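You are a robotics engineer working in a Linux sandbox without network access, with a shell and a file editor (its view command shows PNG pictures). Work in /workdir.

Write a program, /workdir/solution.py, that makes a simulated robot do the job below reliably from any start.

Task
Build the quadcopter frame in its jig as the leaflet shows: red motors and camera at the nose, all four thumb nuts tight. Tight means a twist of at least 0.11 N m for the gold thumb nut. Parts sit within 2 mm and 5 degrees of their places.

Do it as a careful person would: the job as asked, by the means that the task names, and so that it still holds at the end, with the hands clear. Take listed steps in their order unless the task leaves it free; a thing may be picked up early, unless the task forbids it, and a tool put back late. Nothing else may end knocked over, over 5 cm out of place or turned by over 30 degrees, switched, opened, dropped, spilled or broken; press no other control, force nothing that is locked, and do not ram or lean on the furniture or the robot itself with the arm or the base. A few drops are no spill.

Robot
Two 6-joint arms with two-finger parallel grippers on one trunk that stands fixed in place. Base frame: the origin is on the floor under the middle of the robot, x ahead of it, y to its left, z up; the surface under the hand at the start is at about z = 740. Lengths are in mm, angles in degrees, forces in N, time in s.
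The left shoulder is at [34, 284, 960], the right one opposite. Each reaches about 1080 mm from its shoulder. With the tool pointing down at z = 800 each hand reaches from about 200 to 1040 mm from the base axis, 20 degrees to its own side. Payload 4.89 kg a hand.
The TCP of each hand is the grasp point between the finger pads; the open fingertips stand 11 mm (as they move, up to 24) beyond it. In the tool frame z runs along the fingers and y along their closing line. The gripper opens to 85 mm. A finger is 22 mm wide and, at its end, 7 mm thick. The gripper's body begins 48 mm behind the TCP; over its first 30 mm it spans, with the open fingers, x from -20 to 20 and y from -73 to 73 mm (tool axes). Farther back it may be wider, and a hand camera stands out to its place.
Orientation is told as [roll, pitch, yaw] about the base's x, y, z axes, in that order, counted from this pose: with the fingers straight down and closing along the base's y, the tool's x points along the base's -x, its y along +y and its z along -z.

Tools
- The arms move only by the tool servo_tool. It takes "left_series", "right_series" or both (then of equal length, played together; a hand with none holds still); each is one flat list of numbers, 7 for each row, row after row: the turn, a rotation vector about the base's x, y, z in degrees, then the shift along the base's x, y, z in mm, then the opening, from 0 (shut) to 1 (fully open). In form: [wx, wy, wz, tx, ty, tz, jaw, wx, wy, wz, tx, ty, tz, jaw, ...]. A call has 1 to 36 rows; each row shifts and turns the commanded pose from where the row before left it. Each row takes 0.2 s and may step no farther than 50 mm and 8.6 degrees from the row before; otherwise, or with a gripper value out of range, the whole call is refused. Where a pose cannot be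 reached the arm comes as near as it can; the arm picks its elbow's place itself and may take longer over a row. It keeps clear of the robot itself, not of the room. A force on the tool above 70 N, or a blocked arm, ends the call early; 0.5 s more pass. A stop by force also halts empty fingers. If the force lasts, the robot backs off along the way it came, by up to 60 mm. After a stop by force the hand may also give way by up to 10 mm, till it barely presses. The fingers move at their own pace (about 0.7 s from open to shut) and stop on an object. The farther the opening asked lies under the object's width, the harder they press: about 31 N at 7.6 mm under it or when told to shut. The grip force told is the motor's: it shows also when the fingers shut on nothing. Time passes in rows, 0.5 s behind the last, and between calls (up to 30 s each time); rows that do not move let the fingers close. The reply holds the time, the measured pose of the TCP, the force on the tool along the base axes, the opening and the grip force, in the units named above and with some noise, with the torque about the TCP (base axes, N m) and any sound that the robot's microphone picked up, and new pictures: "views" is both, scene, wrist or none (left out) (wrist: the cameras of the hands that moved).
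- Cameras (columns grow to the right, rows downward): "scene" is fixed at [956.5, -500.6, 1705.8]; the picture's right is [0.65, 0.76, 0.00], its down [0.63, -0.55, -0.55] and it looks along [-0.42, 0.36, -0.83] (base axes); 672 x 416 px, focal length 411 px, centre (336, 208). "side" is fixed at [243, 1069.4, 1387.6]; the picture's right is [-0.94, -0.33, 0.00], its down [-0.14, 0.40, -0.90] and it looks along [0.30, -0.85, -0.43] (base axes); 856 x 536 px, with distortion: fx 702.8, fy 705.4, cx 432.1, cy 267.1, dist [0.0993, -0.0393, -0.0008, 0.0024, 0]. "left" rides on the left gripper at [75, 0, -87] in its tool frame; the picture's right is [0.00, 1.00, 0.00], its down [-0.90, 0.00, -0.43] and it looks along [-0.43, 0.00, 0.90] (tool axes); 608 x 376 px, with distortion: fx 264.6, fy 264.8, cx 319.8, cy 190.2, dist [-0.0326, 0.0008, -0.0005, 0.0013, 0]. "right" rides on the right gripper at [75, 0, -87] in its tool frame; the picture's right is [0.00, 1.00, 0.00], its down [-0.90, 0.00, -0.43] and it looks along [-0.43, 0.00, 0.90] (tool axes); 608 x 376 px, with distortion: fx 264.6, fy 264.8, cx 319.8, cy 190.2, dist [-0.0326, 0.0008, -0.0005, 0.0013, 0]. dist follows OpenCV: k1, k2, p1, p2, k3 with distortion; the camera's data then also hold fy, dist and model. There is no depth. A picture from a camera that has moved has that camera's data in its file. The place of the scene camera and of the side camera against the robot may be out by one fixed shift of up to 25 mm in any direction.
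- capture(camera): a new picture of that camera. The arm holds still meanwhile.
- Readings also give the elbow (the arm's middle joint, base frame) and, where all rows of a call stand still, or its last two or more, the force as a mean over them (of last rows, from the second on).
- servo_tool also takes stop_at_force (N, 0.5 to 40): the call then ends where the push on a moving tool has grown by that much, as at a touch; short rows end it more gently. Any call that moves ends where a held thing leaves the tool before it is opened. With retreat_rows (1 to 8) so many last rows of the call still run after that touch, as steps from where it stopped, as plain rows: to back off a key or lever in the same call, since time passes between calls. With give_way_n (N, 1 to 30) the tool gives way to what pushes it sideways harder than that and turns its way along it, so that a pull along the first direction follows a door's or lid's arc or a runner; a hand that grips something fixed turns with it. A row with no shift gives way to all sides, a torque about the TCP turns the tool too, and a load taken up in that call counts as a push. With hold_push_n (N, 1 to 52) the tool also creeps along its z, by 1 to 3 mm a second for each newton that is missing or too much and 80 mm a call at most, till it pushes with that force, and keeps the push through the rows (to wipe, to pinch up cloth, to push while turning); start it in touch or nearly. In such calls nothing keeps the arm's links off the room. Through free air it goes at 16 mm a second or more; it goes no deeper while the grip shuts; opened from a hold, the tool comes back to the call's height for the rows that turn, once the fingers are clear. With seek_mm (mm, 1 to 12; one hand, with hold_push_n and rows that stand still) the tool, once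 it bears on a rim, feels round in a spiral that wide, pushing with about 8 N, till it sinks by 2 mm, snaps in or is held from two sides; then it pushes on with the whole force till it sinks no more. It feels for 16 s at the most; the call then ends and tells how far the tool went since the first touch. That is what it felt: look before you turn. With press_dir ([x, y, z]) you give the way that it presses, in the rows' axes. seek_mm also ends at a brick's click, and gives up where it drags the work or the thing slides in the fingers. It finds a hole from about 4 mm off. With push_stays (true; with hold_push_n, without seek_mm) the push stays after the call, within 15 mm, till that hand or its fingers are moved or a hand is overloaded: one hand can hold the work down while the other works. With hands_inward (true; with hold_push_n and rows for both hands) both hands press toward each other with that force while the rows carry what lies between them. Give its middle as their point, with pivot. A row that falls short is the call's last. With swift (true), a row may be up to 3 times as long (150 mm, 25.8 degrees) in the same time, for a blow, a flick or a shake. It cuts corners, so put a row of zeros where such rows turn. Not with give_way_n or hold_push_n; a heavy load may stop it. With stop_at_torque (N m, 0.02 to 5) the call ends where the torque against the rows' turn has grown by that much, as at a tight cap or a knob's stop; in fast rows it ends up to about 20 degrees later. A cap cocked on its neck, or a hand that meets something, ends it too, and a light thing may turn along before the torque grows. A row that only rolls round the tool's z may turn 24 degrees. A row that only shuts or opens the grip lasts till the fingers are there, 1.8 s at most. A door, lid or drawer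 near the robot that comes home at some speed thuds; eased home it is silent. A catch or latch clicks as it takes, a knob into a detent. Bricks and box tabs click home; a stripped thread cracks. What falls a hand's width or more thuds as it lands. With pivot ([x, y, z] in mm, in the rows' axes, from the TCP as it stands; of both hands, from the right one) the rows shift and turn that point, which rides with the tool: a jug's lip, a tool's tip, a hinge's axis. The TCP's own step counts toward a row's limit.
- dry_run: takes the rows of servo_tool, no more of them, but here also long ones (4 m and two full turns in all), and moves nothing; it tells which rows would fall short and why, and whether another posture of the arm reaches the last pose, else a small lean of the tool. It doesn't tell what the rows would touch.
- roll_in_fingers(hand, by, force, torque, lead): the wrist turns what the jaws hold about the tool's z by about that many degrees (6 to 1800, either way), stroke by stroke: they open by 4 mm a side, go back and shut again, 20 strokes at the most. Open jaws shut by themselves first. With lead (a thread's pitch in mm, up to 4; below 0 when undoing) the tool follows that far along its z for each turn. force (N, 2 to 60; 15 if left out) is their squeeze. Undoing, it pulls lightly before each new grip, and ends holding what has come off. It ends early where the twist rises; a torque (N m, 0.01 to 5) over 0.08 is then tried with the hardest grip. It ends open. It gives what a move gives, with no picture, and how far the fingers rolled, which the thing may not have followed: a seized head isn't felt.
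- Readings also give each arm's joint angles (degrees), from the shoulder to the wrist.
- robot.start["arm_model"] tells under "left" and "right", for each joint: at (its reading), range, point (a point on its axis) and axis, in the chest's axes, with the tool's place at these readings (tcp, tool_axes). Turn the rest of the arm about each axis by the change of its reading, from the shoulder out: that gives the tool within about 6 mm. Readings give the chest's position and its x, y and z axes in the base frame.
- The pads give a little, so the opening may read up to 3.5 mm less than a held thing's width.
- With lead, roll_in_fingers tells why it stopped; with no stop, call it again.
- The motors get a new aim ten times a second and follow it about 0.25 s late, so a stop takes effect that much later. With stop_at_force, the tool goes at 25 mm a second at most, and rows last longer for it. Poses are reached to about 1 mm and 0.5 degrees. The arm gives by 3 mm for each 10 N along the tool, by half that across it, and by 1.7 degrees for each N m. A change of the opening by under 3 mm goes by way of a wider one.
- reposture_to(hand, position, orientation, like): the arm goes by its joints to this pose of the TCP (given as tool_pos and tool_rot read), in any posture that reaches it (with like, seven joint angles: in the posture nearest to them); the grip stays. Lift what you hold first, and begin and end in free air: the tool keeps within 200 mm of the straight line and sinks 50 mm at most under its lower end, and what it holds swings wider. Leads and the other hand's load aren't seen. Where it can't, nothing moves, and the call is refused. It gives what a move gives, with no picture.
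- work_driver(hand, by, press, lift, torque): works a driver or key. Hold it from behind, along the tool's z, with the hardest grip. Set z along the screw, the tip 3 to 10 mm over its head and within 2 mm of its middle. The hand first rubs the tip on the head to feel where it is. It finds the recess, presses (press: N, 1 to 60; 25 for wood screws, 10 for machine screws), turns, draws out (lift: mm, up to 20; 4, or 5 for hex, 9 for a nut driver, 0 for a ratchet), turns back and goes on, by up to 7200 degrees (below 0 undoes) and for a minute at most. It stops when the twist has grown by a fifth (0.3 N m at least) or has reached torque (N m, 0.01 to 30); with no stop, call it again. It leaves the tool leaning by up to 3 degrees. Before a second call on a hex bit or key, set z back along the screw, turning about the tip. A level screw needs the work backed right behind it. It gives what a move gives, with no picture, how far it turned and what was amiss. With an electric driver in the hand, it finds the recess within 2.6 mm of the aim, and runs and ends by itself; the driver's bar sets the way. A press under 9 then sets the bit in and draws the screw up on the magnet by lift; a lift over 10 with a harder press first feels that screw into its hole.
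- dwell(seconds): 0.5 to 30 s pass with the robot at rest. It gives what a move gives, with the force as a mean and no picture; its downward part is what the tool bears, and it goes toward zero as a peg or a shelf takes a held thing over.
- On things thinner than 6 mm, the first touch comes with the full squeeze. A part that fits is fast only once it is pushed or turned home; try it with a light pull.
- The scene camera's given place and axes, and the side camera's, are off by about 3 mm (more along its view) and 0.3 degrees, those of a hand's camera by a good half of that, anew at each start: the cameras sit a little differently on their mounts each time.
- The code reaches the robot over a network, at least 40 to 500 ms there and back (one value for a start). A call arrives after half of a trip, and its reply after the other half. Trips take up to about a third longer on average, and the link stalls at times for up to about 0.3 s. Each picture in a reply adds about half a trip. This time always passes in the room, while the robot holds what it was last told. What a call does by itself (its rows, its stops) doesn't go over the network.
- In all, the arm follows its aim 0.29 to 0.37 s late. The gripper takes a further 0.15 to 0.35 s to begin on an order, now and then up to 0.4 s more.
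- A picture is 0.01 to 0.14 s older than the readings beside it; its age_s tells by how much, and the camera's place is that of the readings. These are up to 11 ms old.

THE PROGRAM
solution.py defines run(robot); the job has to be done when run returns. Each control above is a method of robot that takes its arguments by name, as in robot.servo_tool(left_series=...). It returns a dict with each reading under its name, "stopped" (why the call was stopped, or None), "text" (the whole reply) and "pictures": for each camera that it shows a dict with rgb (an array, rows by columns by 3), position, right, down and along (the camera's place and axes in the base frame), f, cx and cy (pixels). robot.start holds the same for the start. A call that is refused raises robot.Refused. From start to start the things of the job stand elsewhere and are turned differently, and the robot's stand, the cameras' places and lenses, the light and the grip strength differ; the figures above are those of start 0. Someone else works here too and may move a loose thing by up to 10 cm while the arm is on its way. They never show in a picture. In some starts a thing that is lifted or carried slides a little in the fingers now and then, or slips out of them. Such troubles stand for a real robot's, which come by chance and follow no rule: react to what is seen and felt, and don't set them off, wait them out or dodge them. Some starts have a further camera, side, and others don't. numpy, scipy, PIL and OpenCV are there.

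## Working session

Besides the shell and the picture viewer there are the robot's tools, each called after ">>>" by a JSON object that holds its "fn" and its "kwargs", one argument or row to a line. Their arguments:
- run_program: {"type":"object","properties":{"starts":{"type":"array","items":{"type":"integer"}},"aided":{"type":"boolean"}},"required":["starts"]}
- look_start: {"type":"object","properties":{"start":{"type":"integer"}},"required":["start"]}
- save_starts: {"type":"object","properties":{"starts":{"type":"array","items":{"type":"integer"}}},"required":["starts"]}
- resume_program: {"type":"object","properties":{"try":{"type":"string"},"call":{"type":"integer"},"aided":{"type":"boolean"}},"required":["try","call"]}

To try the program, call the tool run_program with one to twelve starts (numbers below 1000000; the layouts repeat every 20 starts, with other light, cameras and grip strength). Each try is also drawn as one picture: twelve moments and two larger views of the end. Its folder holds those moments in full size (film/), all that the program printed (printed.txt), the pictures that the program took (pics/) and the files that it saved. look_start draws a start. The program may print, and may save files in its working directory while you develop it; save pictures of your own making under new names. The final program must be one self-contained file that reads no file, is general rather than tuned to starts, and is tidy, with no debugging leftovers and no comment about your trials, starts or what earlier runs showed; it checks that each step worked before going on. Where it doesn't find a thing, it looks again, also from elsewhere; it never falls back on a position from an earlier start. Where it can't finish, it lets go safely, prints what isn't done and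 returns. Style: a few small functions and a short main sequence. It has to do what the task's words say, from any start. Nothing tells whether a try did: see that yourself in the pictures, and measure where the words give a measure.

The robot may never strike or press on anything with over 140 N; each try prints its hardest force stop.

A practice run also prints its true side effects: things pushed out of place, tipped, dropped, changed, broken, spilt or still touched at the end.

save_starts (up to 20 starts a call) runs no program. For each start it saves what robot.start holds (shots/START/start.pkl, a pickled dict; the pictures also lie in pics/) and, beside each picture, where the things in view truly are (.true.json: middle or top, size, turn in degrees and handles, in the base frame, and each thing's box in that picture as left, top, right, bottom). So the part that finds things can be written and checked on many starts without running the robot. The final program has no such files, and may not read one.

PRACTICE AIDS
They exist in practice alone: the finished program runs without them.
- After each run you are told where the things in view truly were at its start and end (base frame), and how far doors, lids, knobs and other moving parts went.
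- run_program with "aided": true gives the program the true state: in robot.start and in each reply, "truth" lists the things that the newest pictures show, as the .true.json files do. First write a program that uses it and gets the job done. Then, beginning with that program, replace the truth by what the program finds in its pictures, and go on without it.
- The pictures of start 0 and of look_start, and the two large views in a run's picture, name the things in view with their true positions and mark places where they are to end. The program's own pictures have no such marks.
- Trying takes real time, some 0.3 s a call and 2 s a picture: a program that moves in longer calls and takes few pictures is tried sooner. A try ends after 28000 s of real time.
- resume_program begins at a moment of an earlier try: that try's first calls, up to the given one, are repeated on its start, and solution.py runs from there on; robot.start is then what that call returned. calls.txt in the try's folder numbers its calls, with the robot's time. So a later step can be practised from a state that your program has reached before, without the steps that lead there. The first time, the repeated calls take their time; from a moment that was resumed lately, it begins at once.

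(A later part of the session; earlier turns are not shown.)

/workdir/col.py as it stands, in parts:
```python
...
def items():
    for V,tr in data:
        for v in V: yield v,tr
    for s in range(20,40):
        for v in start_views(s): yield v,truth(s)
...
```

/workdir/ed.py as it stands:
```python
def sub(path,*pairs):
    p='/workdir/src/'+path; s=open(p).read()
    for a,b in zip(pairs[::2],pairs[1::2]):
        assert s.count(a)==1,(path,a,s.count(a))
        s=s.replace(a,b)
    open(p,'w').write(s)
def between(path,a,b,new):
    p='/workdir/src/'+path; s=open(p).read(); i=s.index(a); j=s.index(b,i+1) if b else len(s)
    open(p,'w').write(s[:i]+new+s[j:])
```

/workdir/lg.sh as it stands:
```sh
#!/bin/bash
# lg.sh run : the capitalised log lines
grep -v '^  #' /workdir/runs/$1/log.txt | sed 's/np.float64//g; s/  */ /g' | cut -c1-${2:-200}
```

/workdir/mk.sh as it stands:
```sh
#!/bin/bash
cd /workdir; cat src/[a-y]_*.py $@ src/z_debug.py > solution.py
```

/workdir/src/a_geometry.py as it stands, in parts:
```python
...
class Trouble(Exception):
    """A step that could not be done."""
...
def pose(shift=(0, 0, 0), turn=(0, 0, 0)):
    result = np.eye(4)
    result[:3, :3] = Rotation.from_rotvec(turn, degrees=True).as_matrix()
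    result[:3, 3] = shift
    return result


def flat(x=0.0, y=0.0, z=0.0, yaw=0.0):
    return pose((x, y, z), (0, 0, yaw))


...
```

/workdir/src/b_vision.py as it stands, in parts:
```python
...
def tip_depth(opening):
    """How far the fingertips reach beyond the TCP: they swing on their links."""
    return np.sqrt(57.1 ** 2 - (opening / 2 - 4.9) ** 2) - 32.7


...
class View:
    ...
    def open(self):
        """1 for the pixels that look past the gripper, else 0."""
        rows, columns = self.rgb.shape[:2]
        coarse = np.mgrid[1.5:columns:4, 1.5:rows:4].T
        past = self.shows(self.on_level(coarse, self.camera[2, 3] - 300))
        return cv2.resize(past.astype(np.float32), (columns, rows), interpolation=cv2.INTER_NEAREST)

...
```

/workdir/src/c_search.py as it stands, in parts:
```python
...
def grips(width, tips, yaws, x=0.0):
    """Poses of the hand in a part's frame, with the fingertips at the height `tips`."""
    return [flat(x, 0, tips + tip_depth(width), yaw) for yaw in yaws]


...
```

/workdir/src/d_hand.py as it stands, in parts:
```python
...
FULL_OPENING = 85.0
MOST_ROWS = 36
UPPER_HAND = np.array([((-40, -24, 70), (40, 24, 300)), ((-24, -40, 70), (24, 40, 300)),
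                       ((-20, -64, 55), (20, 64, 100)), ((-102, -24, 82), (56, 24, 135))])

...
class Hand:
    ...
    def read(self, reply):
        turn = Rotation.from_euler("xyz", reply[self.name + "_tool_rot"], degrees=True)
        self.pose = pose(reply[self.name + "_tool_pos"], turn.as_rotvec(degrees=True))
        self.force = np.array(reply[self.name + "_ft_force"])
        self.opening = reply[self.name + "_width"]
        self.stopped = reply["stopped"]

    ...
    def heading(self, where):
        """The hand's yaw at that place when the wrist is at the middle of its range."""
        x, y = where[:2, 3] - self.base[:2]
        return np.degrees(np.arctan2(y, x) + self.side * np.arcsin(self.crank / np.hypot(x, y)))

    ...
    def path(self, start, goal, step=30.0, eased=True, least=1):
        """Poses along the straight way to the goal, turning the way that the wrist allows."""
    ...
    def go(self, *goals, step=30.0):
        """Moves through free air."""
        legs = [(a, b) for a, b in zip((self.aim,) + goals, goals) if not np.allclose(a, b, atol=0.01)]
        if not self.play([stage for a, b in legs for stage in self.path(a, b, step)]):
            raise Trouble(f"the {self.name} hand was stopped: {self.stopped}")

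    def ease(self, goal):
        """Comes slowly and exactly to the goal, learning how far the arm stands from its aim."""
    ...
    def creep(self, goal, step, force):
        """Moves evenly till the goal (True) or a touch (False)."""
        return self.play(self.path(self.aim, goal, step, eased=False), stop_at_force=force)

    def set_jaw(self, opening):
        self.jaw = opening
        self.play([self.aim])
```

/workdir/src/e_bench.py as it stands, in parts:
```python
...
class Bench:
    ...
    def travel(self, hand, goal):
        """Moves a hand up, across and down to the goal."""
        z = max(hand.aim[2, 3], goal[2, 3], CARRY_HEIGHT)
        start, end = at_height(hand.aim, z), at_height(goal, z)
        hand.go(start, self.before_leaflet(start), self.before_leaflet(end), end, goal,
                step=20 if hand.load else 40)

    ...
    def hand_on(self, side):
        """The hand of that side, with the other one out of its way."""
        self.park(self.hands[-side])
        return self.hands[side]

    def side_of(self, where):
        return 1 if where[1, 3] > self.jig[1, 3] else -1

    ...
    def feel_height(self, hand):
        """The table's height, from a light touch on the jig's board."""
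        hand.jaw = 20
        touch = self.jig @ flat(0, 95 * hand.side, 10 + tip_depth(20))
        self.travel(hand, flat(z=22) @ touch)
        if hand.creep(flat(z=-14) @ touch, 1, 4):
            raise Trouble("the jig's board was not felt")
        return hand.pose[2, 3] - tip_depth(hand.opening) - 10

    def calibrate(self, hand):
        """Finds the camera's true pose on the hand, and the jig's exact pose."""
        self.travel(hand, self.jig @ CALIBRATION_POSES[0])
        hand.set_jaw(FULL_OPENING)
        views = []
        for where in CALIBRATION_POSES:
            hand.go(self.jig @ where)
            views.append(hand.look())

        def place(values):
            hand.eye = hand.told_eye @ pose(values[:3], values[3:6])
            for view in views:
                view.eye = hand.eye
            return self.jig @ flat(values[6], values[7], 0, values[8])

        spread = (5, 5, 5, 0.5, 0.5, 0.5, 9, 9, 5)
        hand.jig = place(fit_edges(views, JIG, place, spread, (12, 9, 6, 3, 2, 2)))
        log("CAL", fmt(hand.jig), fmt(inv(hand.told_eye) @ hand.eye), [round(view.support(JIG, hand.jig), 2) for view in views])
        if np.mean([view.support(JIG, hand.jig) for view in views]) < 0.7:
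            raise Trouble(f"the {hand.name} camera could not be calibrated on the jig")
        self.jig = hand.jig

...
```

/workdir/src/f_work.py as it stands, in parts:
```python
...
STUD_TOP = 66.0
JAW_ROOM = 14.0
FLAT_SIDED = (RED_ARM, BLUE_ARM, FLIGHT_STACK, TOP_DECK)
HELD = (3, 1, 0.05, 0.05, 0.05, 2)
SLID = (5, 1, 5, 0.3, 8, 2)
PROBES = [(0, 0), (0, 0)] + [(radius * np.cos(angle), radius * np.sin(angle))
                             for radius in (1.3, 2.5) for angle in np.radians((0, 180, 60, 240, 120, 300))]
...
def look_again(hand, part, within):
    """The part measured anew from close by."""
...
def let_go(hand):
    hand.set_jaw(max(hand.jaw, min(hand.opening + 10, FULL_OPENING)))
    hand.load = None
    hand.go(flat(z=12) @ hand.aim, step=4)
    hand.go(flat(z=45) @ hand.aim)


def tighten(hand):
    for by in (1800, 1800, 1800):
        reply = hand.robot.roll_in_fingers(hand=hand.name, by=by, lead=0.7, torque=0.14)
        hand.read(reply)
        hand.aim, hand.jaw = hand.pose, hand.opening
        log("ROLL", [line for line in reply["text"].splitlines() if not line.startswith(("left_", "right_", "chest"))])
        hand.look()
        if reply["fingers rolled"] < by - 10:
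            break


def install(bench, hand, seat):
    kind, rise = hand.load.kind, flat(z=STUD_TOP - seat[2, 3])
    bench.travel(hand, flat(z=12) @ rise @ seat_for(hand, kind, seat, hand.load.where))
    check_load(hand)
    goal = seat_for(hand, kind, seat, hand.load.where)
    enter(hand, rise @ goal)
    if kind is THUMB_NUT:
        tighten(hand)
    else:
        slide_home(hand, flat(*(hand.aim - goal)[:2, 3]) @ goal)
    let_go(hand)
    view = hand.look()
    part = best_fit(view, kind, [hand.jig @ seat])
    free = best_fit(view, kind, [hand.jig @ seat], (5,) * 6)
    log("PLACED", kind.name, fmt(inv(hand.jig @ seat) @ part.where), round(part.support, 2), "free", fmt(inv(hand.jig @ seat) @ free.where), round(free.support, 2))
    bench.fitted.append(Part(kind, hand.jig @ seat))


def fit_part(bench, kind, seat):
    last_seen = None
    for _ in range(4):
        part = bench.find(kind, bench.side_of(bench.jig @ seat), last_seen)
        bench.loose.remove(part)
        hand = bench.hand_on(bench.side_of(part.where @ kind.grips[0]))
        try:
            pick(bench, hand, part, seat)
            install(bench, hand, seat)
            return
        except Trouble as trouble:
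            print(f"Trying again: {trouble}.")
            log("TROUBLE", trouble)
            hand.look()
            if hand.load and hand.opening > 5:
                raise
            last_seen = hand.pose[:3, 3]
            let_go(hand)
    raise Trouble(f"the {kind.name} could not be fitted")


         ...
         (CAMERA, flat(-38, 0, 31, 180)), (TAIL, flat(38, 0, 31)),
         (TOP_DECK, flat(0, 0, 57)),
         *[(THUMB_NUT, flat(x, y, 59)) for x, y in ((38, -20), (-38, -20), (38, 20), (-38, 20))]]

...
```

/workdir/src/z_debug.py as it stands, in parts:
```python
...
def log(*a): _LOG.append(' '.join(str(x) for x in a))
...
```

>>> {"fn": "resume_program", "kwargs": {
  "try": "012_start0",
  "call": 274,
  "aided": true
}}

```text
start 0: the program ran to its end; ended at 818 s after 95 calls; force stops 0; side effects: none; picture: runs/016_start0/film.png
truly, at the start (base frame, mm): red motor arm middle [569.0, 144.0, 760.0], turned -2.0 degrees; red motor arm middle [532.0, -301.0, 760.0], turned 0.0 degrees; blue motor arm middle [613.0, -240.0, 760.0], turned 6.0 degrees; blue motor arm middle [507.0, 217.0, 760.0], turned -3.0 degrees; flight stack plate middle [612.0, 338.0, 751.0], turned 62.0 degrees; green camera mount middle [800.0, 232.0, 753.0], turned -68.0 degrees; orange tail mount middle [589.0, -558.0, 753.0], turned -50.0 degrees; top deck middle [489.0, -404.0, 756.0], turned -128.0 degrees; gold thumb nut middle [833.0, 315.0, 746.0], turned -117.0 degrees; gold thumb nut middle [652.0, 217.0, 746.0], turned -56.0 degrees; gold thumb nut middle [666.0, -454.0, 746.0], turned 130.0 degrees; gold thumb nut middle [657.0, -547.0, 746.0], turned 166.0 degrees; plate rest middle [489.0, -404.0, 747.0], turned -128.0 degrees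; bottom plate middle [578.0, -60.0, 783.0], turned -90.0 degrees
truly, at the end (base frame, mm): red motor arm middle [501.0, 8.0, 783.0], turned 131.0 degrees; red motor arm middle [498.0, -124.0, 783.0], turned -133.0 degrees; blue motor arm middle [652.0, -131.0, 783.0], turned -53.0 degrees; blue motor arm middle [659.0, 3.0, 783.0], turned 46.0 degrees; flight stack plate middle [578.0, -60.0, 780.0], turned 88.0 degrees; green camera mount middle [530.0, -58.0, 784.0], turned -92.0 degrees; orange tail mount middle [628.0, -61.0, 784.0], turned -92.0 degrees; top deck middle [578.0, -60.0, 799.0], turned -92.0 degrees; gold thumb nut middle [833.0, 315.0, 746.0], turned -117.0 degrees; gold thumb nut middle [652.0, 217.0, 746.0], turned -56.0 degrees; gold thumb nut middle [666.0, -454.0, 746.0], turned 130.0 degrees; gold thumb nut middle [615.0, -81.0, 806.0], turned -168.0 degrees; bottom plate middle [578.0, -60.0, 783.0], turned -92.0 degrees; leaflet middle [918.0, -128.0, 873.0], turned -102.0 degrees; plate rest middle [489.0, -404.0, 747.0], turned -128.0 degrees
down 676.5 [616.2, -79.5, 828.1] -135.0 [-0.2, 1.1, 0.5] 0.01 22.5  [61.0, -90.0]
air 0.02 682.7 [616.3, -79.1, 828.0] -85.0 [-1.1, 0.8, 0.5] -0.01 22.5  
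air 0.02 688.5 [616.6, -79.7, 827.7] -35.1 [0.0, 0.3, -0.6] 0.01 22.5  
air 0.03 694.4 [615.8, -79.6, 827.9] 15.0 [0.0, 0.6, -0.2] 0.03 22.5  
0.06 704.8 [616.0, -79.7, 827.8] -92.8 [0.5, 0.7, 0.4] 0.02 14.8  [-46.0, -89.0]
0.06 720.7 [616.7, -79.8, 826.4] 76.3 [0.0, 0.4, -0.5] -0.06 14.9 stopped in row 30  [-129.0, -90.0]
0.07 725.4 [616.6, -79.9, 826.6] 72.7 [-1.1, -0.2, 0.9] -0.04 15.1 stopped in row 4 ( [-132.0, -90.0]
0.08 730.8 [616.0, -80.9, 826.6] 67.4 [0.5, 0.1, -0.7] -0.08 14.6 stopped in row 5 ( [-137.0, -91.0]
0.09 736.1 [615.5, -80.7, 826.7] 62.6 [0.7, 0.1, -0.5] -0.09 14.6 stopped in row 4 ( [-142.0, -91.0]
0.1 742.4 [615.4, -81.2, 826.7] 56.0 [0.9, 0.3, -1.0] -0.08 14.9 stopped in row 7 ( [-149.0, -91.0]
0.11 746.8 [615.7, -81.0, 826.7] 53.9 [1.0, 0.7, -0.2] -0.11 14.9 stopped in row 3 ( [-151.0, -91.0]
0.12 751.4 [615.6, -81.1, 826.8] 51.0 [0.0, 0.0, 0.0] -0.12 14.9 stopped in row 3 ( [-153.0, -91.0]
0.13 759.4 [615.4, -81.4, 826.7] 33.4 [0.0, 0.3, 1.2] -0.07 14.4 stopped in row 13  [-159.0, -92.0]
0.14 765.8 [615.3, -81.4, 826.7] 21.7 [0.3, -0.6, 0.4] -0.07 14.4 stopped in row 10  [-166.0, -92.0]
0.15 770.0 [615.1, -81.4, 826.8] 20.9 [-0.5, -0.4, 0.3] -0.11 14.3 stopped in row 3 ( [-167.0, -92.0]
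0.16 774.3 [615.1, -81.4, 826.8] 19.9 [0.5, -0.3, -0.8] -0.09 14.8 stopped in row 3 ( [-167.0, -92.0]
0.12 778.7 [615.1, -81.4, 826.8] 19.4 [-0.3, -0.3, -0.5] -0.06 14.9 stopped in row 3 ( [-168.0, -92.0]
0.13 783.5 [615.4, -81.1, 826.8] 19.0 [0.4, -0.3, 0.2] -0.07 14.6 stopped in row 3 ( [-167.0, -91.0]
0.14 787.6 [615.4, -81.3, 826.8] 18.6 [0.2, -0.4, -0.2] -0.08 14.6 stopped in row 3 ( [-168.0, -92.0]
0.15 792.1 [615.4, -81.3, 826.8] 17.9 [-0.1, 0.9, 0.0] -0.04 14.9 stopped in row 3 ( [-168.0, -92.0]
[-0.01, 0.0, 0.0, 0.03, 0.02, 0.02, 0.01, 0.01, -0.01, 0.02, 0.01, 0.0]
[-0.04, 0.03, 0.0, 0.02, 0.02, 0.0, 0.01, -0.02, 0.03, -0.01, 0.01, 0.03]
```

```bash
cd /workdir && cat > solution.py <<'E'
import numpy as np
def run(robot):
    def nut():
        r=robot.capture(camera="right")
        return [t['yaw'] for t in r['truth'] if ('nut' in t['name'] and abs(t['centre'][0]-616)<5 and abs(t['centre'][1]+80)<5) or t['name']=='bottom plate']
    def show(r,tag='',look=True):
        print(tag,r['t'],r['right_tool_pos'],r['right_tool_rot'],r['right_wrist_torque'][2],r['right_width'],(r['stopped'] or '')[:70],{k:v for k,v in r.items() if k not in('text','pictures','truth','t') and not k.startswith(('left','chest','right','stopped'))},nut() if look else '')
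    S=lambda rows,**k: robot.servo_tool(right_series=rows,**k)
    show(S([0,0,0,0,0,-1,.27]*3),'down')
    for tq in (0.08,0.11,0.12,0.13,0.14,0.15,0.16,0.17,0.18,0.2,0.22,0.25,0.3,0.3,0.3,0.3,0.14):
        show(robot.roll_in_fingers(hand="right",by=360,lead=0.7,torque=tq),tq)
E
```

```text
(no output)
```

>>> {"fn": "resume_program", "kwargs": {
  "try": "012_start0",
  "call": 274,
  "aided": true
}}

```text
start 0: the program ran to its end; ended at 1154 s after 36 calls; force stops 0; side effects: none; picture: runs/017_start0/film.png
truly, at the start (base frame, mm): red motor arm middle [569.0, 144.0, 760.0], turned -2.0 degrees; red motor arm middle [532.0, -301.0, 760.0], turned 0.0 degrees; blue motor arm middle [613.0, -240.0, 760.0], turned 6.0 degrees; blue motor arm middle [507.0, 217.0, 760.0], turned -3.0 degrees; flight stack plate middle [612.0, 338.0, 751.0], turned 62.0 degrees; green camera mount middle [800.0, 232.0, 753.0], turned -68.0 degrees; orange tail mount middle [589.0, -558.0, 753.0], turned -50.0 degrees; top deck middle [489.0, -404.0, 756.0], turned -128.0 degrees; gold thumb nut middle [833.0, 315.0, 746.0], turned -117.0 degrees; gold thumb nut middle [652.0, 217.0, 746.0], turned -56.0 degrees; gold thumb nut middle [666.0, -454.0, 746.0], turned 130.0 degrees; gold thumb nut middle [657.0, -547.0, 746.0], turned 166.0 degrees; plate rest middle [489.0, -404.0, 747.0], turned -128.0 degrees; bottom plate middle [578.0, -60.0, 783.0], turned -90.0 degrees
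truly, at the end (base frame, mm): red motor arm middle [501.0, 8.0, 783.0], turned 131.0 degrees; red motor arm middle [499.0, -125.0, 783.0], turned -132.0 degrees; blue motor arm middle [654.0, -129.0, 783.0], turned -51.0 degrees; blue motor arm middle [658.0, 5.0, 783.0], turned 48.0 degrees; flight stack plate middle [578.0, -60.0, 780.0], turned 88.0 degrees; green camera mount middle [530.0, -58.0, 784.0], turned -92.0 degrees; orange tail mount middle [628.0, -61.0, 784.0], turned -92.0 degrees; top deck middle [579.0, -60.0, 799.0], turned -92.0 degrees; gold thumb nut middle [833.0, 315.0, 746.0], turned -117.0 degrees; gold thumb nut middle [652.0, 217.0, 746.0], turned -56.0 degrees; gold thumb nut middle [666.0, -454.0, 746.0], turned 130.0 degrees; gold thumb nut middle [615.0, -81.0, 806.0], turned 163.0 degrees; bottom plate middle [578.0, -60.0, 783.0], turned -92.0 degrees; leaflet middle [918.0, -128.0, 873.0], turned -102.0 degrees; plate rest middle [489.0, -404.0, 747.0], turned -128.0 degrees
 'strokes': 4} [-140.0, -90.0]
0.11 723.9 [616.2, -79.6, 827.0] [-0.6, 0.3, 13.9] 0.02 22.5 the twist at the wrist rose to the torque asked for {'fingers rolled': 7.0, 'strokes': 2} [-151.0, -90.0]
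0.12 737.3 [616.2, -79.8, 827.1] [-0.6, 0.3, 4.3] -0.02 22.5 the twist at the wrist rose to the torque asked for {'fingers rolled': 0.0, 'strokes': 2} [-153.0, -90.0]
0.13 750.7 [616.5, -80.0, 827.2] [-0.6, 0.3, -5.2] 0.0 22.5 the twist at the wrist rose to the torque asked for {'fingers rolled': 0.0, 'strokes': 2} [-155.0, -90.0]
0.14 764.1 [616.5, -79.9, 827.3] [-0.6, -0.2, -23.7] 0.03 23.2 the twist at the wrist rose to the torque asked for {'fingers rolled': 16.0, 'strokes': 2} [-167.0, -90.0]
0.15 776.9 [616.5, -80.4, 827.4] [-0.6, -0.3, -25.9] 0.01 23.2 the twist at the wrist rose to the torque asked for {'fingers rolled': 0.0, 'strokes': 2} [-168.0, -91.0]
0.16 793.9 [615.6, -81.4, 827.6] [-0.2, -0.6, -74.1] 0.03 23.2 the twist at the wrist rose to the torque asked for {'fingers rolled': 46.0, 'strokes': 2} [-171.0, -91.0]
0.17 862.6 [615.2, -80.9, 827.9] [-0.1, 0.6, 105.3] 0.0 22.3  {'fingers rolled': 360.0, 'strokes': 7} [-179.0, -92.0]
0.18 893.9 [615.3, -80.9, 827.8] [-0.4, -0.3, 11.6] -0.01 22.3 it turns too hard, or the strokes slip, at about 0.16 N m {'fingers rolled': 262.0, 'strokes': 4} [179.0, -91.0]
0.2 929.7 [615.5, -81.1, 827.5] [0.0, -0.4, -127.8] 0.04 22.3 it turns too hard, or the strokes slip, at about 0.18 N m {'fingers rolled': 280.0, 'strokes': 4} [175.0, -92.0]
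0.22 970.7 [616.1, -81.3, 827.8] [0.0, 0.1, -1.2] 0.01 22.6 it turns too hard, or the strokes slip, at about 0.16 N m {'fingers rolled': 191.0, 'strokes': 4} [173.0, -92.0]
0.25 1004.7 [614.8, -81.3, 827.8] [-0.1, -0.1, -1.0] 0.04 22.6  {'fingers rolled': 360.0, 'strokes': 4} [170.0, -92.0]
0.3 1036.9 [615.5, -81.1, 828.0] [-0.4, 0.2, -0.3] 0.0 22.6  {'fingers rolled': 360.0, 'strokes': 4} [168.0, -92.0]
0.3 1068.2 [615.5, -81.2, 828.2] [-0.4, -0.5, -94.1] -0.05 22.6 it turns too hard, or the strokes slip, at about 0.18 N m {'fingers rolled': 233.0, 'strokes': 4} [167.0, -92.0]
0.3 1098.2 [615.4, -81.2, 828.0] [-0.3, -0.5, -93.8] -0.03 22.6  {'fingers rolled': 360.0, 'strokes': 3} [165.0, -92.0]
0.3 1130.0 [615.5, -81.5, 827.8] [-0.5, -0.3, -93.7] 0.05 22.6  {'fingers rolled': 360.0, 'strokes': 3} [163.0, -92.0]
0.14 1153.7 [615.7, -81.0, 827.9] [0.2, 0.9, 36.0] 0.01 22.7 the twist at the wrist rose to the torque asked for {'fingers rolled': 41.0, 'strokes': 3} [163.0, -92.0]
```

```bash
cd /workdir && cat > /tmp/e.py <<'E'
import sys; sys.path.insert(0,'/workdir')
from ed import *
s=open('/workdir/src/d_hand.py').read()
s+='''
    def roll(self, by, torque):
        """Turns a nut, stroke by stroke; True if its twist reached the torque."""
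        self.read(self.robot.roll_in_fingers(hand=self.name, by=by, torque=torque,
                                             lead=float(np.sign(by) * THREAD_PITCH)))
        self.aim, self.jaw = self.pose, self.opening
        log("ROLL", by, torque, self.stopped)
        return "rose to the torque" in (self.stopped or "")

    def feel(self, surface, reach):
        """The height at which the fingertips touch something, within `reach` of a surface."""
        touch = flat(z=tip_depth(self.jaw)) @ surface
        if self.creep(flat(z=-reach) @ touch, 0.8, 4):
            return -np.inf
        return self.pose[2, 3] - tip_depth(self.opening)
'''
s=s.replace('MOST_ROWS = 36\n','MOST_ROWS = 36\nTHREAD_PITCH = 0.7\n')
open('/workdir/src/d_hand.py','w').write(s)
between('e_bench.py','        touch = self.jig @ flat(0, 95','    def calibrate','''        board = self.jig @ flat(0, 95 * hand.side, 10)
        self.travel(hand, flat(z=46) @ board)
        height = hand.feel(board, 14)
        if np.isinf(height):
            raise Trouble("the jig's board was not felt")
        return height - 10

''')
between('f_work.py','def tighten','def install','''def run_down(hand):
    """Turns the held nut down its stud till it is snug."""
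    hand.load = None
    for _ in range(5):
        hand.roll(1800, SNUG)
        if hand.stopped:
            return


def tighten(bench, nut):
    """Feels that a nut is down on the deck, and turns it till it bears the twist."""
    hand = bench.hand_on(bench.side_of(nut.where))
    nut.where = flat(*nut.where[:3, 3], hand.heading(nut.where) + 90)
    hand.jaw = 4
    bench.travel(hand, flat(z=20) @ nut.where @ THUMB_NUT.grips[0])
    top = flat(z=NUT_HEIGHT) @ nut.where
    height = hand.feel(top, 3)
    log("NUT TOP", height - top[2, 3])
    hand.go(flat(z=8) @ hand.aim, step=4)
    if abs(height - top[2, 3]) > 1.5:
        raise Trouble("a thumb nut is not down on the deck")
    hand.set_jaw(THUMB_NUT.width + 9)
    grip = look_again(hand, nut, 4).where @ THUMB_NUT.grips[0]
    hand.ease(flat(z=11) @ grip)
    hand.creep(grip, 1, 4)
    tight = any(hand.roll(180, torque) for torque in TIGHT)
    let_go(hand)
    if not tight:
        raise Trouble("a thumb nut did not get tight")


''')
sub('f_work.py','        tighten(hand)\n','        run_down(hand)\n',
 'JAW_ROOM = 14.0\n','JAW_ROOM = 14.0\nNUT_HEIGHT = 12.0\nSNUG = 0.07\nTIGHT = (0.155, 0.14, 0.13, 0.12, 0.12)\n',
 'HELD = (3, 1, 0.05, 0.05, 0.05, 2)\nSLID = (5, 1, 5, 0.3, 8, 2)\n','',
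 '(TOP_DECK, flat(0, 0, 57))','(TOP_DECK, flat(0, 0, 57.5))','flat(x, y, 59)','flat(x, y, 60)',
 '''        fit_part(bench, kind, seat)
''','''        fit_part(bench, kind, seat)
    for _ in range(2):
      for part in bench.fitted[::-1]:
        if part.kind is THUMB_NUT:
            tighten(bench, part)
''')
E
python3 /tmp/e.py && ./mk.sh
```

```text
(no output)
```

>>> {"fn": "run_program", "kwargs": {
  "starts": [0,1,2,3,4,5],
  "aided": true
}}

```text
start 0: the program ran to its end; ended at 1740 s after 478 calls; force stops 0; side effects: none; picture: runs/018_start0/film.png
truly, at the start (base frame, mm): red motor arm middle [569.0, 144.0, 760.0], turned -2.0 degrees; red motor arm middle [532.0, -301.0, 760.0], turned 0.0 degrees; blue motor arm middle [613.0, -240.0, 760.0], turned 6.0 degrees; blue motor arm middle [507.0, 217.0, 760.0], turned -3.0 degrees; flight stack plate middle [612.0, 338.0, 751.0], turned 62.0 degrees; green camera mount middle [800.0, 232.0, 753.0], turned -68.0 degrees; orange tail mount middle [589.0, -558.0, 753.0], turned -50.0 degrees; top deck middle [489.0, -404.0, 756.0], turned -128.0 degrees; gold thumb nut middle [833.0, 315.0, 746.0], turned -117.0 degrees; gold thumb nut middle [652.0, 217.0, 746.0], turned -56.0 degrees; gold thumb nut middle [666.0, -454.0, 746.0], turned 130.0 degrees; gold thumb nut middle [657.0, -547.0, 746.0], turned 166.0 degrees; plate rest middle [489.0, -404.0, 747.0], turned -128.0 degrees; bottom plate middle [578.0, -60.0, 783.0], turned -90.0 degrees
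truly, at the end (base frame, mm): red motor arm middle [502.0, 10.0, 783.0], turned 128.0 degrees; red motor arm middle [499.0, -125.0, 783.0], turned -131.0 degrees; blue motor arm middle [654.0, -130.0, 783.0], turned -52.0 degrees; blue motor arm middle [658.0, 5.0, 783.0], turned 49.0 degrees; flight stack plate middle [578.0, -60.0, 780.0], turned 88.0 degrees; green camera mount middle [530.0, -59.0, 784.0], turned -92.0 degrees; orange tail mount middle [628.0, -62.0, 784.0], turned -92.0 degrees; top deck middle [578.0, -60.0, 799.0], turned -92.0 degrees; gold thumb nut middle [541.0, -39.0, 806.0], turned -174.0 degrees; gold thumb nut middle [617.0, -41.0, 806.0], turned -116.0 degrees; gold thumb nut middle [539.0, -79.0, 806.0], turned 149.0 degrees; gold thumb nut middle [615.0, -81.0, 806.0], turned 178.0 degrees; plate rest middle [489.0, -404.0, 747.0], turned -128.0 degrees

start 1: the program ran to its end; ended at 1889 s after 491 calls; force stops 0; side effects: none; picture: runs/018_start1/film.png
truly, at the start (base frame, mm): red motor arm middle [676.0, 121.0, 760.0], turned -8.0 degrees; red motor arm middle [743.0, -360.0, 760.0], turned -2.0 degrees; blue motor arm middle [698.0, -259.0, 760.0], turned -7.0 degrees; blue motor arm middle [582.0, 306.0, 760.0], turned -79.0 degrees; flight stack plate middle [695.0, 406.0, 751.0], turned -96.0 degrees; green camera mount middle [665.0, 191.0, 753.0], turned -166.0 degrees; orange tail mount middle [547.0, -513.0, 753.0], turned -65.0 degrees; top deck middle [711.0, -433.0, 756.0], turned -92.0 degrees; gold thumb nut middle [834.0, 342.0, 746.0], turned 114.0 degrees; gold thumb nut middle [733.0, 256.0, 746.0], turned -127.0 degrees; gold thumb nut middle [906.0, -218.0, 746.0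], turned 126.0 degrees; gold thumb nut middle [854.0, -327.0, 746.0], turned 134.0 degrees; bottom plate middle [678.0, -60.0, 783.0], turned -90.0 degrees; plate rest middle [711.0, -433.0, 747.0], turned -92.0 degrees; leaflet middle [1008.0, 58.0, 873.0], turned -82.0 degrees
truly, at the end (base frame, mm): red motor arm middle [601.0, 8.0, 783.0], turned 130.0 degrees; red motor arm middle [599.0, -127.0, 783.0], turned -130.0 degrees; blue motor arm middle [756.0, -128.0, 783.0], turned -49.0 degrees; blue motor arm middle [755.0, 7.0, 783.0], turned 51.0 degrees; flight stack plate middle [677.0, -60.0, 780.0], turned -91.0 degrees; green camera mount middle [629.0, -59.0, 784.0], turned -91.0 degrees; orange tail mount middle [728.0, -61.0, 784.0], turned -91.0 degrees; top deck middle [678.0, -60.0, 799.0], turned -91.0 degrees; gold thumb nut middle [640.0, -40.0, 806.0], turned 65.0 degrees; gold thumb nut middle [716.0, -41.0, 806.0], turned 179.0 degrees; gold thumb nut middle [715.0, -81.0, 806.0], turned 112.0 degrees; gold thumb nut middle [639.0, -80.0, 806.0], turned 130.0 degrees; plate rest middle [711.0, -433.0, 747.0], turned -92.0 degrees

start 2: the program ran to its end; ended at 2046 s after 461 calls; force stops 0; side effects: none; picture: runs/018_start2/film.png
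truly, at the start (base frame, mm): red motor arm middle [500.0, 466.0, 760.0], turned 117.0 degrees; red motor arm middle [551.0, -215.0, 760.0], turned 172.0 degrees; blue motor arm middle [540.0, -137.0, 760.0], turned 176.0 degrees; blue motor arm middle [554.0, 306.0, 760.0], turned 93.0 degrees; flight stack plate middle [797.0, 474.0, 751.0], turned 176.0 degrees; green camera mount middle [817.0, 311.0, 753.0], turned -62.0 degrees; orange tail mount middle [716.0, -170.0, 753.0], turned 58.0 degrees; top deck middle [592.0, -298.0, 756.0], turned -105.0 degrees; gold thumb nut middle [618.0, 363.0, 746.0], turned 157.0 degrees; gold thumb nut middle [701.0, 387.0, 746.0], turned 140.0 degrees; gold thumb nut middle [740.0, -247.0, 746.0], turned 174.0 degrees; gold thumb nut middle [622.0, -400.0, 746.0], turned 125.0 degrees; bottom plate middle [628.0, 40.0, 783.0], turned -90.0 degrees; leaflet middle [916.0, 0.0, 873.0], turned -97.0 degrees; plate rest middle [592.0, -298.0, 747.0], turned -105.0 degrees
truly, at the end (base frame, mm): red motor arm middle [551.0, 109.0, 783.0], turned 130.0 degrees; red motor arm middle [549.0, -26.0, 783.0], turned -130.0 degrees; blue motor arm middle [705.0, -29.0, 783.0], turned -50.0 degrees; blue motor arm middle [707.0, 106.0, 783.0], turned 49.0 degrees; flight stack plate middle [628.0, 40.0, 780.0], turned 88.0 degrees; green camera mount middle [580.0, 41.0, 784.0], turned -92.0 degrees; orange tail mount middle [678.0, 39.0, 784.0], turned -92.0 degrees; top deck middle [628.0, 40.0, 799.0], turned -92.0 degrees; gold thumb nut middle [591.0, 61.0, 806.0], turned 95.0 degrees; gold thumb nut middle [667.0, 59.0, 806.0], turned 79.0 degrees; gold thumb nut middle [589.0, 21.0, 806.0], turned -176.0 degrees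; gold thumb nut middle [665.0, 19.0, 806.0], turned 146.0 degrees; bottom plate middle [628.0, 40.0, 783.0], turned -92.0 degrees; leaflet middle [916.0, 0.0, 873.0], turned -97.0 degrees; plate rest middle [592.0, -298.0, 747.0], turned -105.0 degrees
Traceback (most recent call last):
  File "solution.py", line 1085, in run
    try: _run(_Spy(robot))
         ~~~~^^^^^^^^^^^^^
  File "solution.py", line 1050, in run
    tighten(bench, part)
    ~~~~~~~^^^^^^^^^^^^^
  File "solution.py", line 983, in tighten
    raise Trouble("a thumb nut is not down on the deck")
<run_path>.Trouble: a thumb nut is not down on the deck

start 3: the program ran to its end; ended at 1959 s after 481 calls; force stops 0; side effects: none; picture: runs/018_start3/film.png
truly, at the start (base frame, mm): red motor arm middle [684.0, 237.0, 760.0], turned -22.0 degrees; red motor arm middle [920.0, -120.0, 760.0], turned -89.0 degrees; blue motor arm middle [773.0, -209.0, 760.0], turned 160.0 degrees; blue motor arm middle [964.0, 403.0, 760.0], turned 107.0 degrees; flight stack plate middle [691.0, 437.0, 751.0], turned -79.0 degrees; green camera mount middle [971.0, 231.0, 753.0], turned 152.0 degrees; orange tail mount middle [717.0, -342.0, 753.0], turned 128.0 degrees; top deck middle [627.0, -243.0, 756.0], turned -118.0 degrees; gold thumb nut middle [814.0, 209.0, 746.0], turned 51.0 degrees; gold thumb nut middle [912.0, 212.0, 746.0], turned -10.0 degrees; gold thumb nut middle [842.0, -420.0, 746.0], turned -13.0 degrees; gold thumb nut middle [909.0, -280.0, 746.0], turned 135.0 degrees; plate rest middle [627.0, -243.0, 747.0], turned -118.0 degrees; bottom plate middle [728.0, -10.0, 783.0], turned -90.0 degrees
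truly, at the end (base frame, mm): red motor arm middle [651.0, 59.0, 783.0], turned 130.0 degrees; red motor arm middle [650.0, -76.0, 783.0], turned -130.0 degrees; blue motor arm middle [805.0, -79.0, 783.0], turned -50.0 degrees; blue motor arm middle [809.0, 53.0, 783.0], turned 46.0 degrees; flight stack plate middle [728.0, -10.0, 780.0], turned -92.0 degrees; green camera mount middle [680.0, -9.0, 784.0], turned -91.0 degrees; orange tail mount middle [778.0, -12.0, 784.0], turned -92.0 degrees; top deck middle [728.0, -10.0, 799.0], turned -92.0 degrees; gold thumb nut middle [767.0, 9.0, 806.0], turned 8.0 degrees; gold thumb nut middle [691.0, 11.0, 806.0], turned -52.0 degrees; gold thumb nut middle [765.0, -31.0, 806.0], turned -12.0 degrees; gold thumb nut middle [689.0, -29.0, 806.0], turned 124.0 degrees

start 4: the program ran to its end; ended at 359 s after 162 calls; force stops 0; side effects: air arm2 is still touched; picture: runs/018_start4/film.png
truly, at the start (base frame, mm): red motor arm middle [677.0, 97.0, 760.0], turned -171.0 degrees; red motor arm middle [635.0, -594.0, 760.0], turned 149.0 degrees; blue motor arm middle [682.0, -356.0, 760.0], turned 128.0 degrees; blue motor arm middle [709.0, 175.0, 760.0], turned 2.0 degrees; flight stack plate middle [663.0, 278.0, 751.0], turned -144.0 degrees; green camera mount middle [975.0, 240.0, 753.0], turned 97.0 degrees; orange tail mount middle [845.0, -410.0, 753.0], turned -10.0 degrees; top deck middle [645.0, -483.0, 756.0], turned -91.0 degrees; gold thumb nut middle [775.0, 349.0, 746.0], turned 125.0 degrees; gold thumb nut middle [826.0, 103.0, 746.0], turned 104.0 degrees; gold thumb nut middle [770.0, -394.0, 746.0], turned -83.0 degrees; gold thumb nut middle [995.0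, -486.0, 746.0], turned 174.0 degrees; bottom plate middle [728.0, -110.0, 783.0], turned -90.0 degrees
truly, at the end (base frame, mm): red motor arm middle [651.0, -42.0, 783.0], turned 130.0 degrees; red motor arm middle [650.0, -177.0, 783.0], turned -130.0 degrees; blue motor arm middle [806.0, -178.0, 788.0], turned -50.0 degrees; blue motor arm middle [806.0, -43.0, 783.0], turned 50.0 degrees; flight stack plate middle [663.0, 278.0, 751.0], turned -144.0 degrees; green camera mount middle [975.0, 240.0, 753.0], turned 97.0 degrees; orange tail mount middle [845.0, -410.0, 753.0], turned -10.0 degrees; top deck middle [645.0, -483.0, 756.0], turned -91.0 degrees; gold thumb nut middle [775.0, 349.0, 746.0], turned 125.0 degrees; gold thumb nut middle [826.0, 103.0, 746.0], turned 104.0 degrees; gold thumb nut middle [770.0, -394.0, 746.0], turned -83.0 degrees; gold thumb nut middle [995.0, -486.0, 746.0], turned 174.0 degrees; bottom plate middle [728.0, -110.0, 783.0], turned -90.0 degrees; leaflet middle [1019.0, -149.0, 873.0], turned -95.0 degrees; plate rest middle [645.0, -483.0, 747.0], turned -91.0 degrees
Trying again: the blue motor arm did not slide down to its seat.
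Traceback (most recent call last):
  File "solution.py", line 1085, in run
    try: _run(_Spy(robot))
         ~~~~^^^^^^^^^^^^^
  File "solution.py", line 1046, in run
    fit_part(bench, kind, seat)
    ~~~~~~~~^^^^^^^^^^^^^^^^^^^
  File "solution.py", line 1020, in fit_part
    install(bench, hand, seat)
    ~~~~~~~^^^^^^^^^^^^^^^^^^^
  File "solution.py", line 1003, in install
    slide_home(hand, flat(*(hand.aim - goal)[:2, 3]) @ goal)
    ~~~~~~~~~~^^^^^^^^^^^^^^^^^^^^^^^^^^^^^^^^^^^^^^^^^^^^^^
  File "solution.py", line 953, in slide_home
    raise Trouble(f"the {hand.load.kind.name} did not slide down to its seat")
<run_path>.Trouble: the blue motor arm did not slide down to its seat

start 5: the program ran to its end; ended at 290 s after 152 calls; force stops 0; side effects: none; picture: runs/018_start5/film.png
truly, at the start (base frame, mm): red motor arm middle [587.0, 230.0, 760.0], turned 8.0 degrees; red motor arm middle [787.0, -245.0, 760.0], turned -89.0 degrees; blue motor arm middle [613.0, -251.0, 760.0], turned 35.0 degrees; blue motor arm middle [804.0, 212.0, 760.0], turned 34.0 degrees; flight stack plate middle [630.0, 348.0, 751.0], turned 117.0 degrees; green camera mount middle [956.0, 278.0, 753.0], turned 100.0 degrees; orange tail mount middle [732.0, -378.0, 753.0], turned -79.0 degrees; top deck middle [579.0, -402.0, 756.0], turned -87.0 degrees; gold thumb nut middle [783.0, 456.0, 746.0], turned -166.0 degrees; gold thumb nut middle [884.0, 318.0, 746.0], turned -106.0 degrees; gold thumb nut middle [845.0, -426.0, 746.0], turned -169.0 degrees; gold thumb nut middle [868.0, -361.0, 746.0], turned 125.0 degrees; bottom plate middle [678.0, -10.0, 783.0], turned -90.0 degrees; plate rest middle [579.0, -402.0, 747.0], turned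 -87.0 degrees
truly, at the end (base frame, mm): red motor arm middle [601.0, 57.0, 783.0], turned 130.0 degrees; red motor arm middle [721.0, -124.0, 757.0], turned -86.0 degrees; blue motor arm middle [613.0, -251.0, 760.0], turned 35.0 degrees; blue motor arm middle [757.0, 57.0, 783.0], turned 50.0 degrees; flight stack plate middle [630.0, 348.0, 751.0], turned 117.0 degrees; green camera mount middle [956.0, 278.0, 753.0], turned 100.0 degrees; orange tail mount middle [732.0, -378.0, 753.0], turned -79.0 degrees; top deck middle [579.0, -402.0, 756.0], turned -87.0 degrees; gold thumb nut middle [783.0, 456.0, 746.0], turned -166.0 degrees; gold thumb nut middle [884.0, 318.0, 746.0], turned -106.0 degrees; gold thumb nut middle [845.0, -426.0, 746.0], turned -169.0 degrees; gold thumb nut middle [868.0, -361.0, 746.0], turned 125.0 degrees; pen pot middle [1103.0, 400.0, 789.0], turned -90.0 degrees; plate rest middle [579.0, -402.0, 747.0], turned -87.0 degrees; notebook middle [1048.0, 690.0, 746.0], turned -82.0 degrees
Trying again: the right hand was stopped: stopped in row 20 (right hand): the held thing left the tool; the commanded pose is now the measured one.
Traceback (most recent call last):
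  File "solution.py", line 1085, in run
    try: _run(_Spy(robot))
         ~~~~^^^^^^^^^^^^^
  File "solution.py", line 1046, in run
    fit_part(bench, kind, seat)
    ~~~~~~~~^^^^^^^^^^^^^^^^^^^
  File "solution.py", line 1015, in fit_part
    part = bench.find(kind, bench.side_of(bench.jig @ seat), last_seen)
  File "solution.py", line 827, in find
    raise Lost(f"no loose {kind.name} was found")
<run_path>.Lost: no loose red motor arm was found
```

```bash
cd /workdir && for s in 0 1 2 3; do echo == $s; ./lg.sh 018_start$s | grep -E "^(ROLL|NUT)" | sed 's/the twist at the wrist //; s/ to the torque asked for//; s/it turns too hard, or the strokes//; s/ROLL //' | tr '\n' ';'; echo; grep -m3 -o "j0 .*w [0-9.]* [0-9.]*" runs/018_start$s/log.txt | awk '{print $NF}' | tr '\n' ' '; done; ./lg.sh 018_start4 | tail -32 | head -18
```

```text
== 0
1800 0.07 None;1800 0.07 None;1800 0.07 rose;1800 0.07 None;1800 0.07 None;1800 0.07 rose;1800 0.07 None;1800 0.07 None;1800 0.07 rose;1800 0.07 None;1800 0.07 None;1800 0.07 rose;NUT TOP -0.24686700832205588;180 0.155 rose;NUT TOP -0.35283206060501016;180 0.155 rose;NUT TOP -0.4528320606050329;180 0.155 rose;NUT TOP -0.3557485685028041;180 0.155 rose;NUT TOP -0.3468670083220786;180 0.155 rose;NUT TOP -0.2696711926448643;180 0.155 None;180 0.14 rose;NUT TOP -0.34987154283078326;180 0.155 rose;NUT TOP -0.2557485685027814;180 0.155 None;180 0.14 rose;
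30.8 30.5 30.8 == 1
1800 0.07 None;1800 0.07 None;1800 0.07 rose;1800 0.07 None;1800 0.07 None;1800 0.07 rose;1800 0.07 None;1800 0.07 None;1800 0.07 rose;1800 0.07 None;1800 0.07 None;1800 0.07 rose;NUT TOP -0.23975613569314191;180 0.155 rose;NUT TOP -0.3185928431372531;180 0.155 rose;NUT TOP -0.24642635888255882;180 0.155 rose;NUT TOP -0.3756051520069832;180 0.155 rose;NUT TOP -0.38927962792524795;180 0.155 rose;NUT TOP -0.26300156989987045;180 0.155 rose;NUT TOP -0.22186162786783825;180 0.155 rose;NUT TOP -0.18711033850138392;180 0.155 rose;
41.6 41.2 42.1 == 2
1800 0.07 None;1800 0.07 None;1800 0.07 rose;1800 0.07 None;1800 0.07 None;1800 0.07 rose;1800 0.07 None;1800 0.07 None;1800 0.07 rose;1800 0.07 None;1800 0.07 None;1800 0.07 rose;NUT TOP -0.16524824134887695;180 0.155 None;180 0.14 None;180 0.13 rose;NUT TOP 0.01300326212924574;180 0.155 None;180 0.14 None;180 0.13 None;180 0.12 rose;NUT TOP 0.03475175865116853;180 0.155 None;180 0.14 None;180 0.13 rose;NUT TOP -0.17917086549095984;180 0.155 None;180 0.14 None;180 0.13 rose;NUT TOP -0.3764743077199455;180 0.155 None;180 0.14 None;180 0.13 None;180 0.12 rose;NUT TOP -0.07373377281362536;180 0.155 None;180 0.14 None;180 0.13 rose;NUT TOP -inf;
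27.4 26.5 26.9 == 3
1800 0.07 None;1800 0.07 None;1800 0.07 rose;1800 0.07 None;1800 0.07 None;1800 0.07 rose;1800 0.07 None;1800 0.07 None;1800 0.07 rose;1800 0.07 None;1800 0.07 None;1800 0.07 rose;NUT TOP -0.13954004831043676;180 0.155 None;180 0.14 rose;NUT TOP -0.14223660608161026;180 0.155 None;180 0.14 rose;NUT TOP -0.13118648671547817;180 0.155 None;180 0.14 rose;NUT TOP -0.2311864867155009;180 0.155 None;180 0.14 rose;NUT TOP -0.33954004831048223;180 0.155 None;180 0.14 rose;NUT TOP -0.23679951340432126;180 0.155 None;180 0.14 rose;NUT TOP -0.24488919295686173;180 0.155 None;180 0.14 rose;NUT TOP -0.34488919295688447;180 0.155 rose;
23.6 24.2 23.6 GRIP blue motor arm [ 720.61 -404.7 739.92 0. -0. 127.28] [58. 0. 25.38 0. 0. 0. ] room 36.13734381843088
SEEN [ 0.04 0.25 -0. -0. -0. 0.29] 0.95
SEEN [-0.33 -0.06 -0. -0. 0. 0.01] 0.88
HELD0 [-1.06 -0.27 -0.2 -0.3 0. 0.08]
HELD [ 0.37 0.06 -0. -0. 0. -0. ] 0.91 free [ 0.58 0.47 -0.71 -1.41 0.36 -0.13] 0.91
HELD [ 0.59 0.06 -0. 0. 0. -0. ] 0.89 free [ 1.6 -0.23 -1.61 0.64 2.95 -0.11] 0.87
ENTER [0 0] [-0.31 -0.49 -5. ] [ 0.4 0.8 -0.5]
HOME [-0.31 -0.39 4.6 ] [ 0.4 0. -0.3]
HOME [-0.51 -0.29 4.8 ] [ 0. -0.2 1.2]
HOME [-0.31 -0.34 4.3 ] [0.4 0.6 0.3]
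HOME [-1.01 -0.19 4.1 ] [ 0.4 -0.2 0.4]
HOME [-0.81 -0.14 4.3 ] [ 0.7 0.4 -0.6]
HOME [-0.79 -0.14 4.2 ] [0.7 0. 0.8]
TROUBLE the blue motor arm did not slide down to its seat
Traceback (most recent call last):
 File "solution.py", line 1085, in run
 try: _run(_Spy(robot))
 ~~~~^^^^^^^^^^^^^
```

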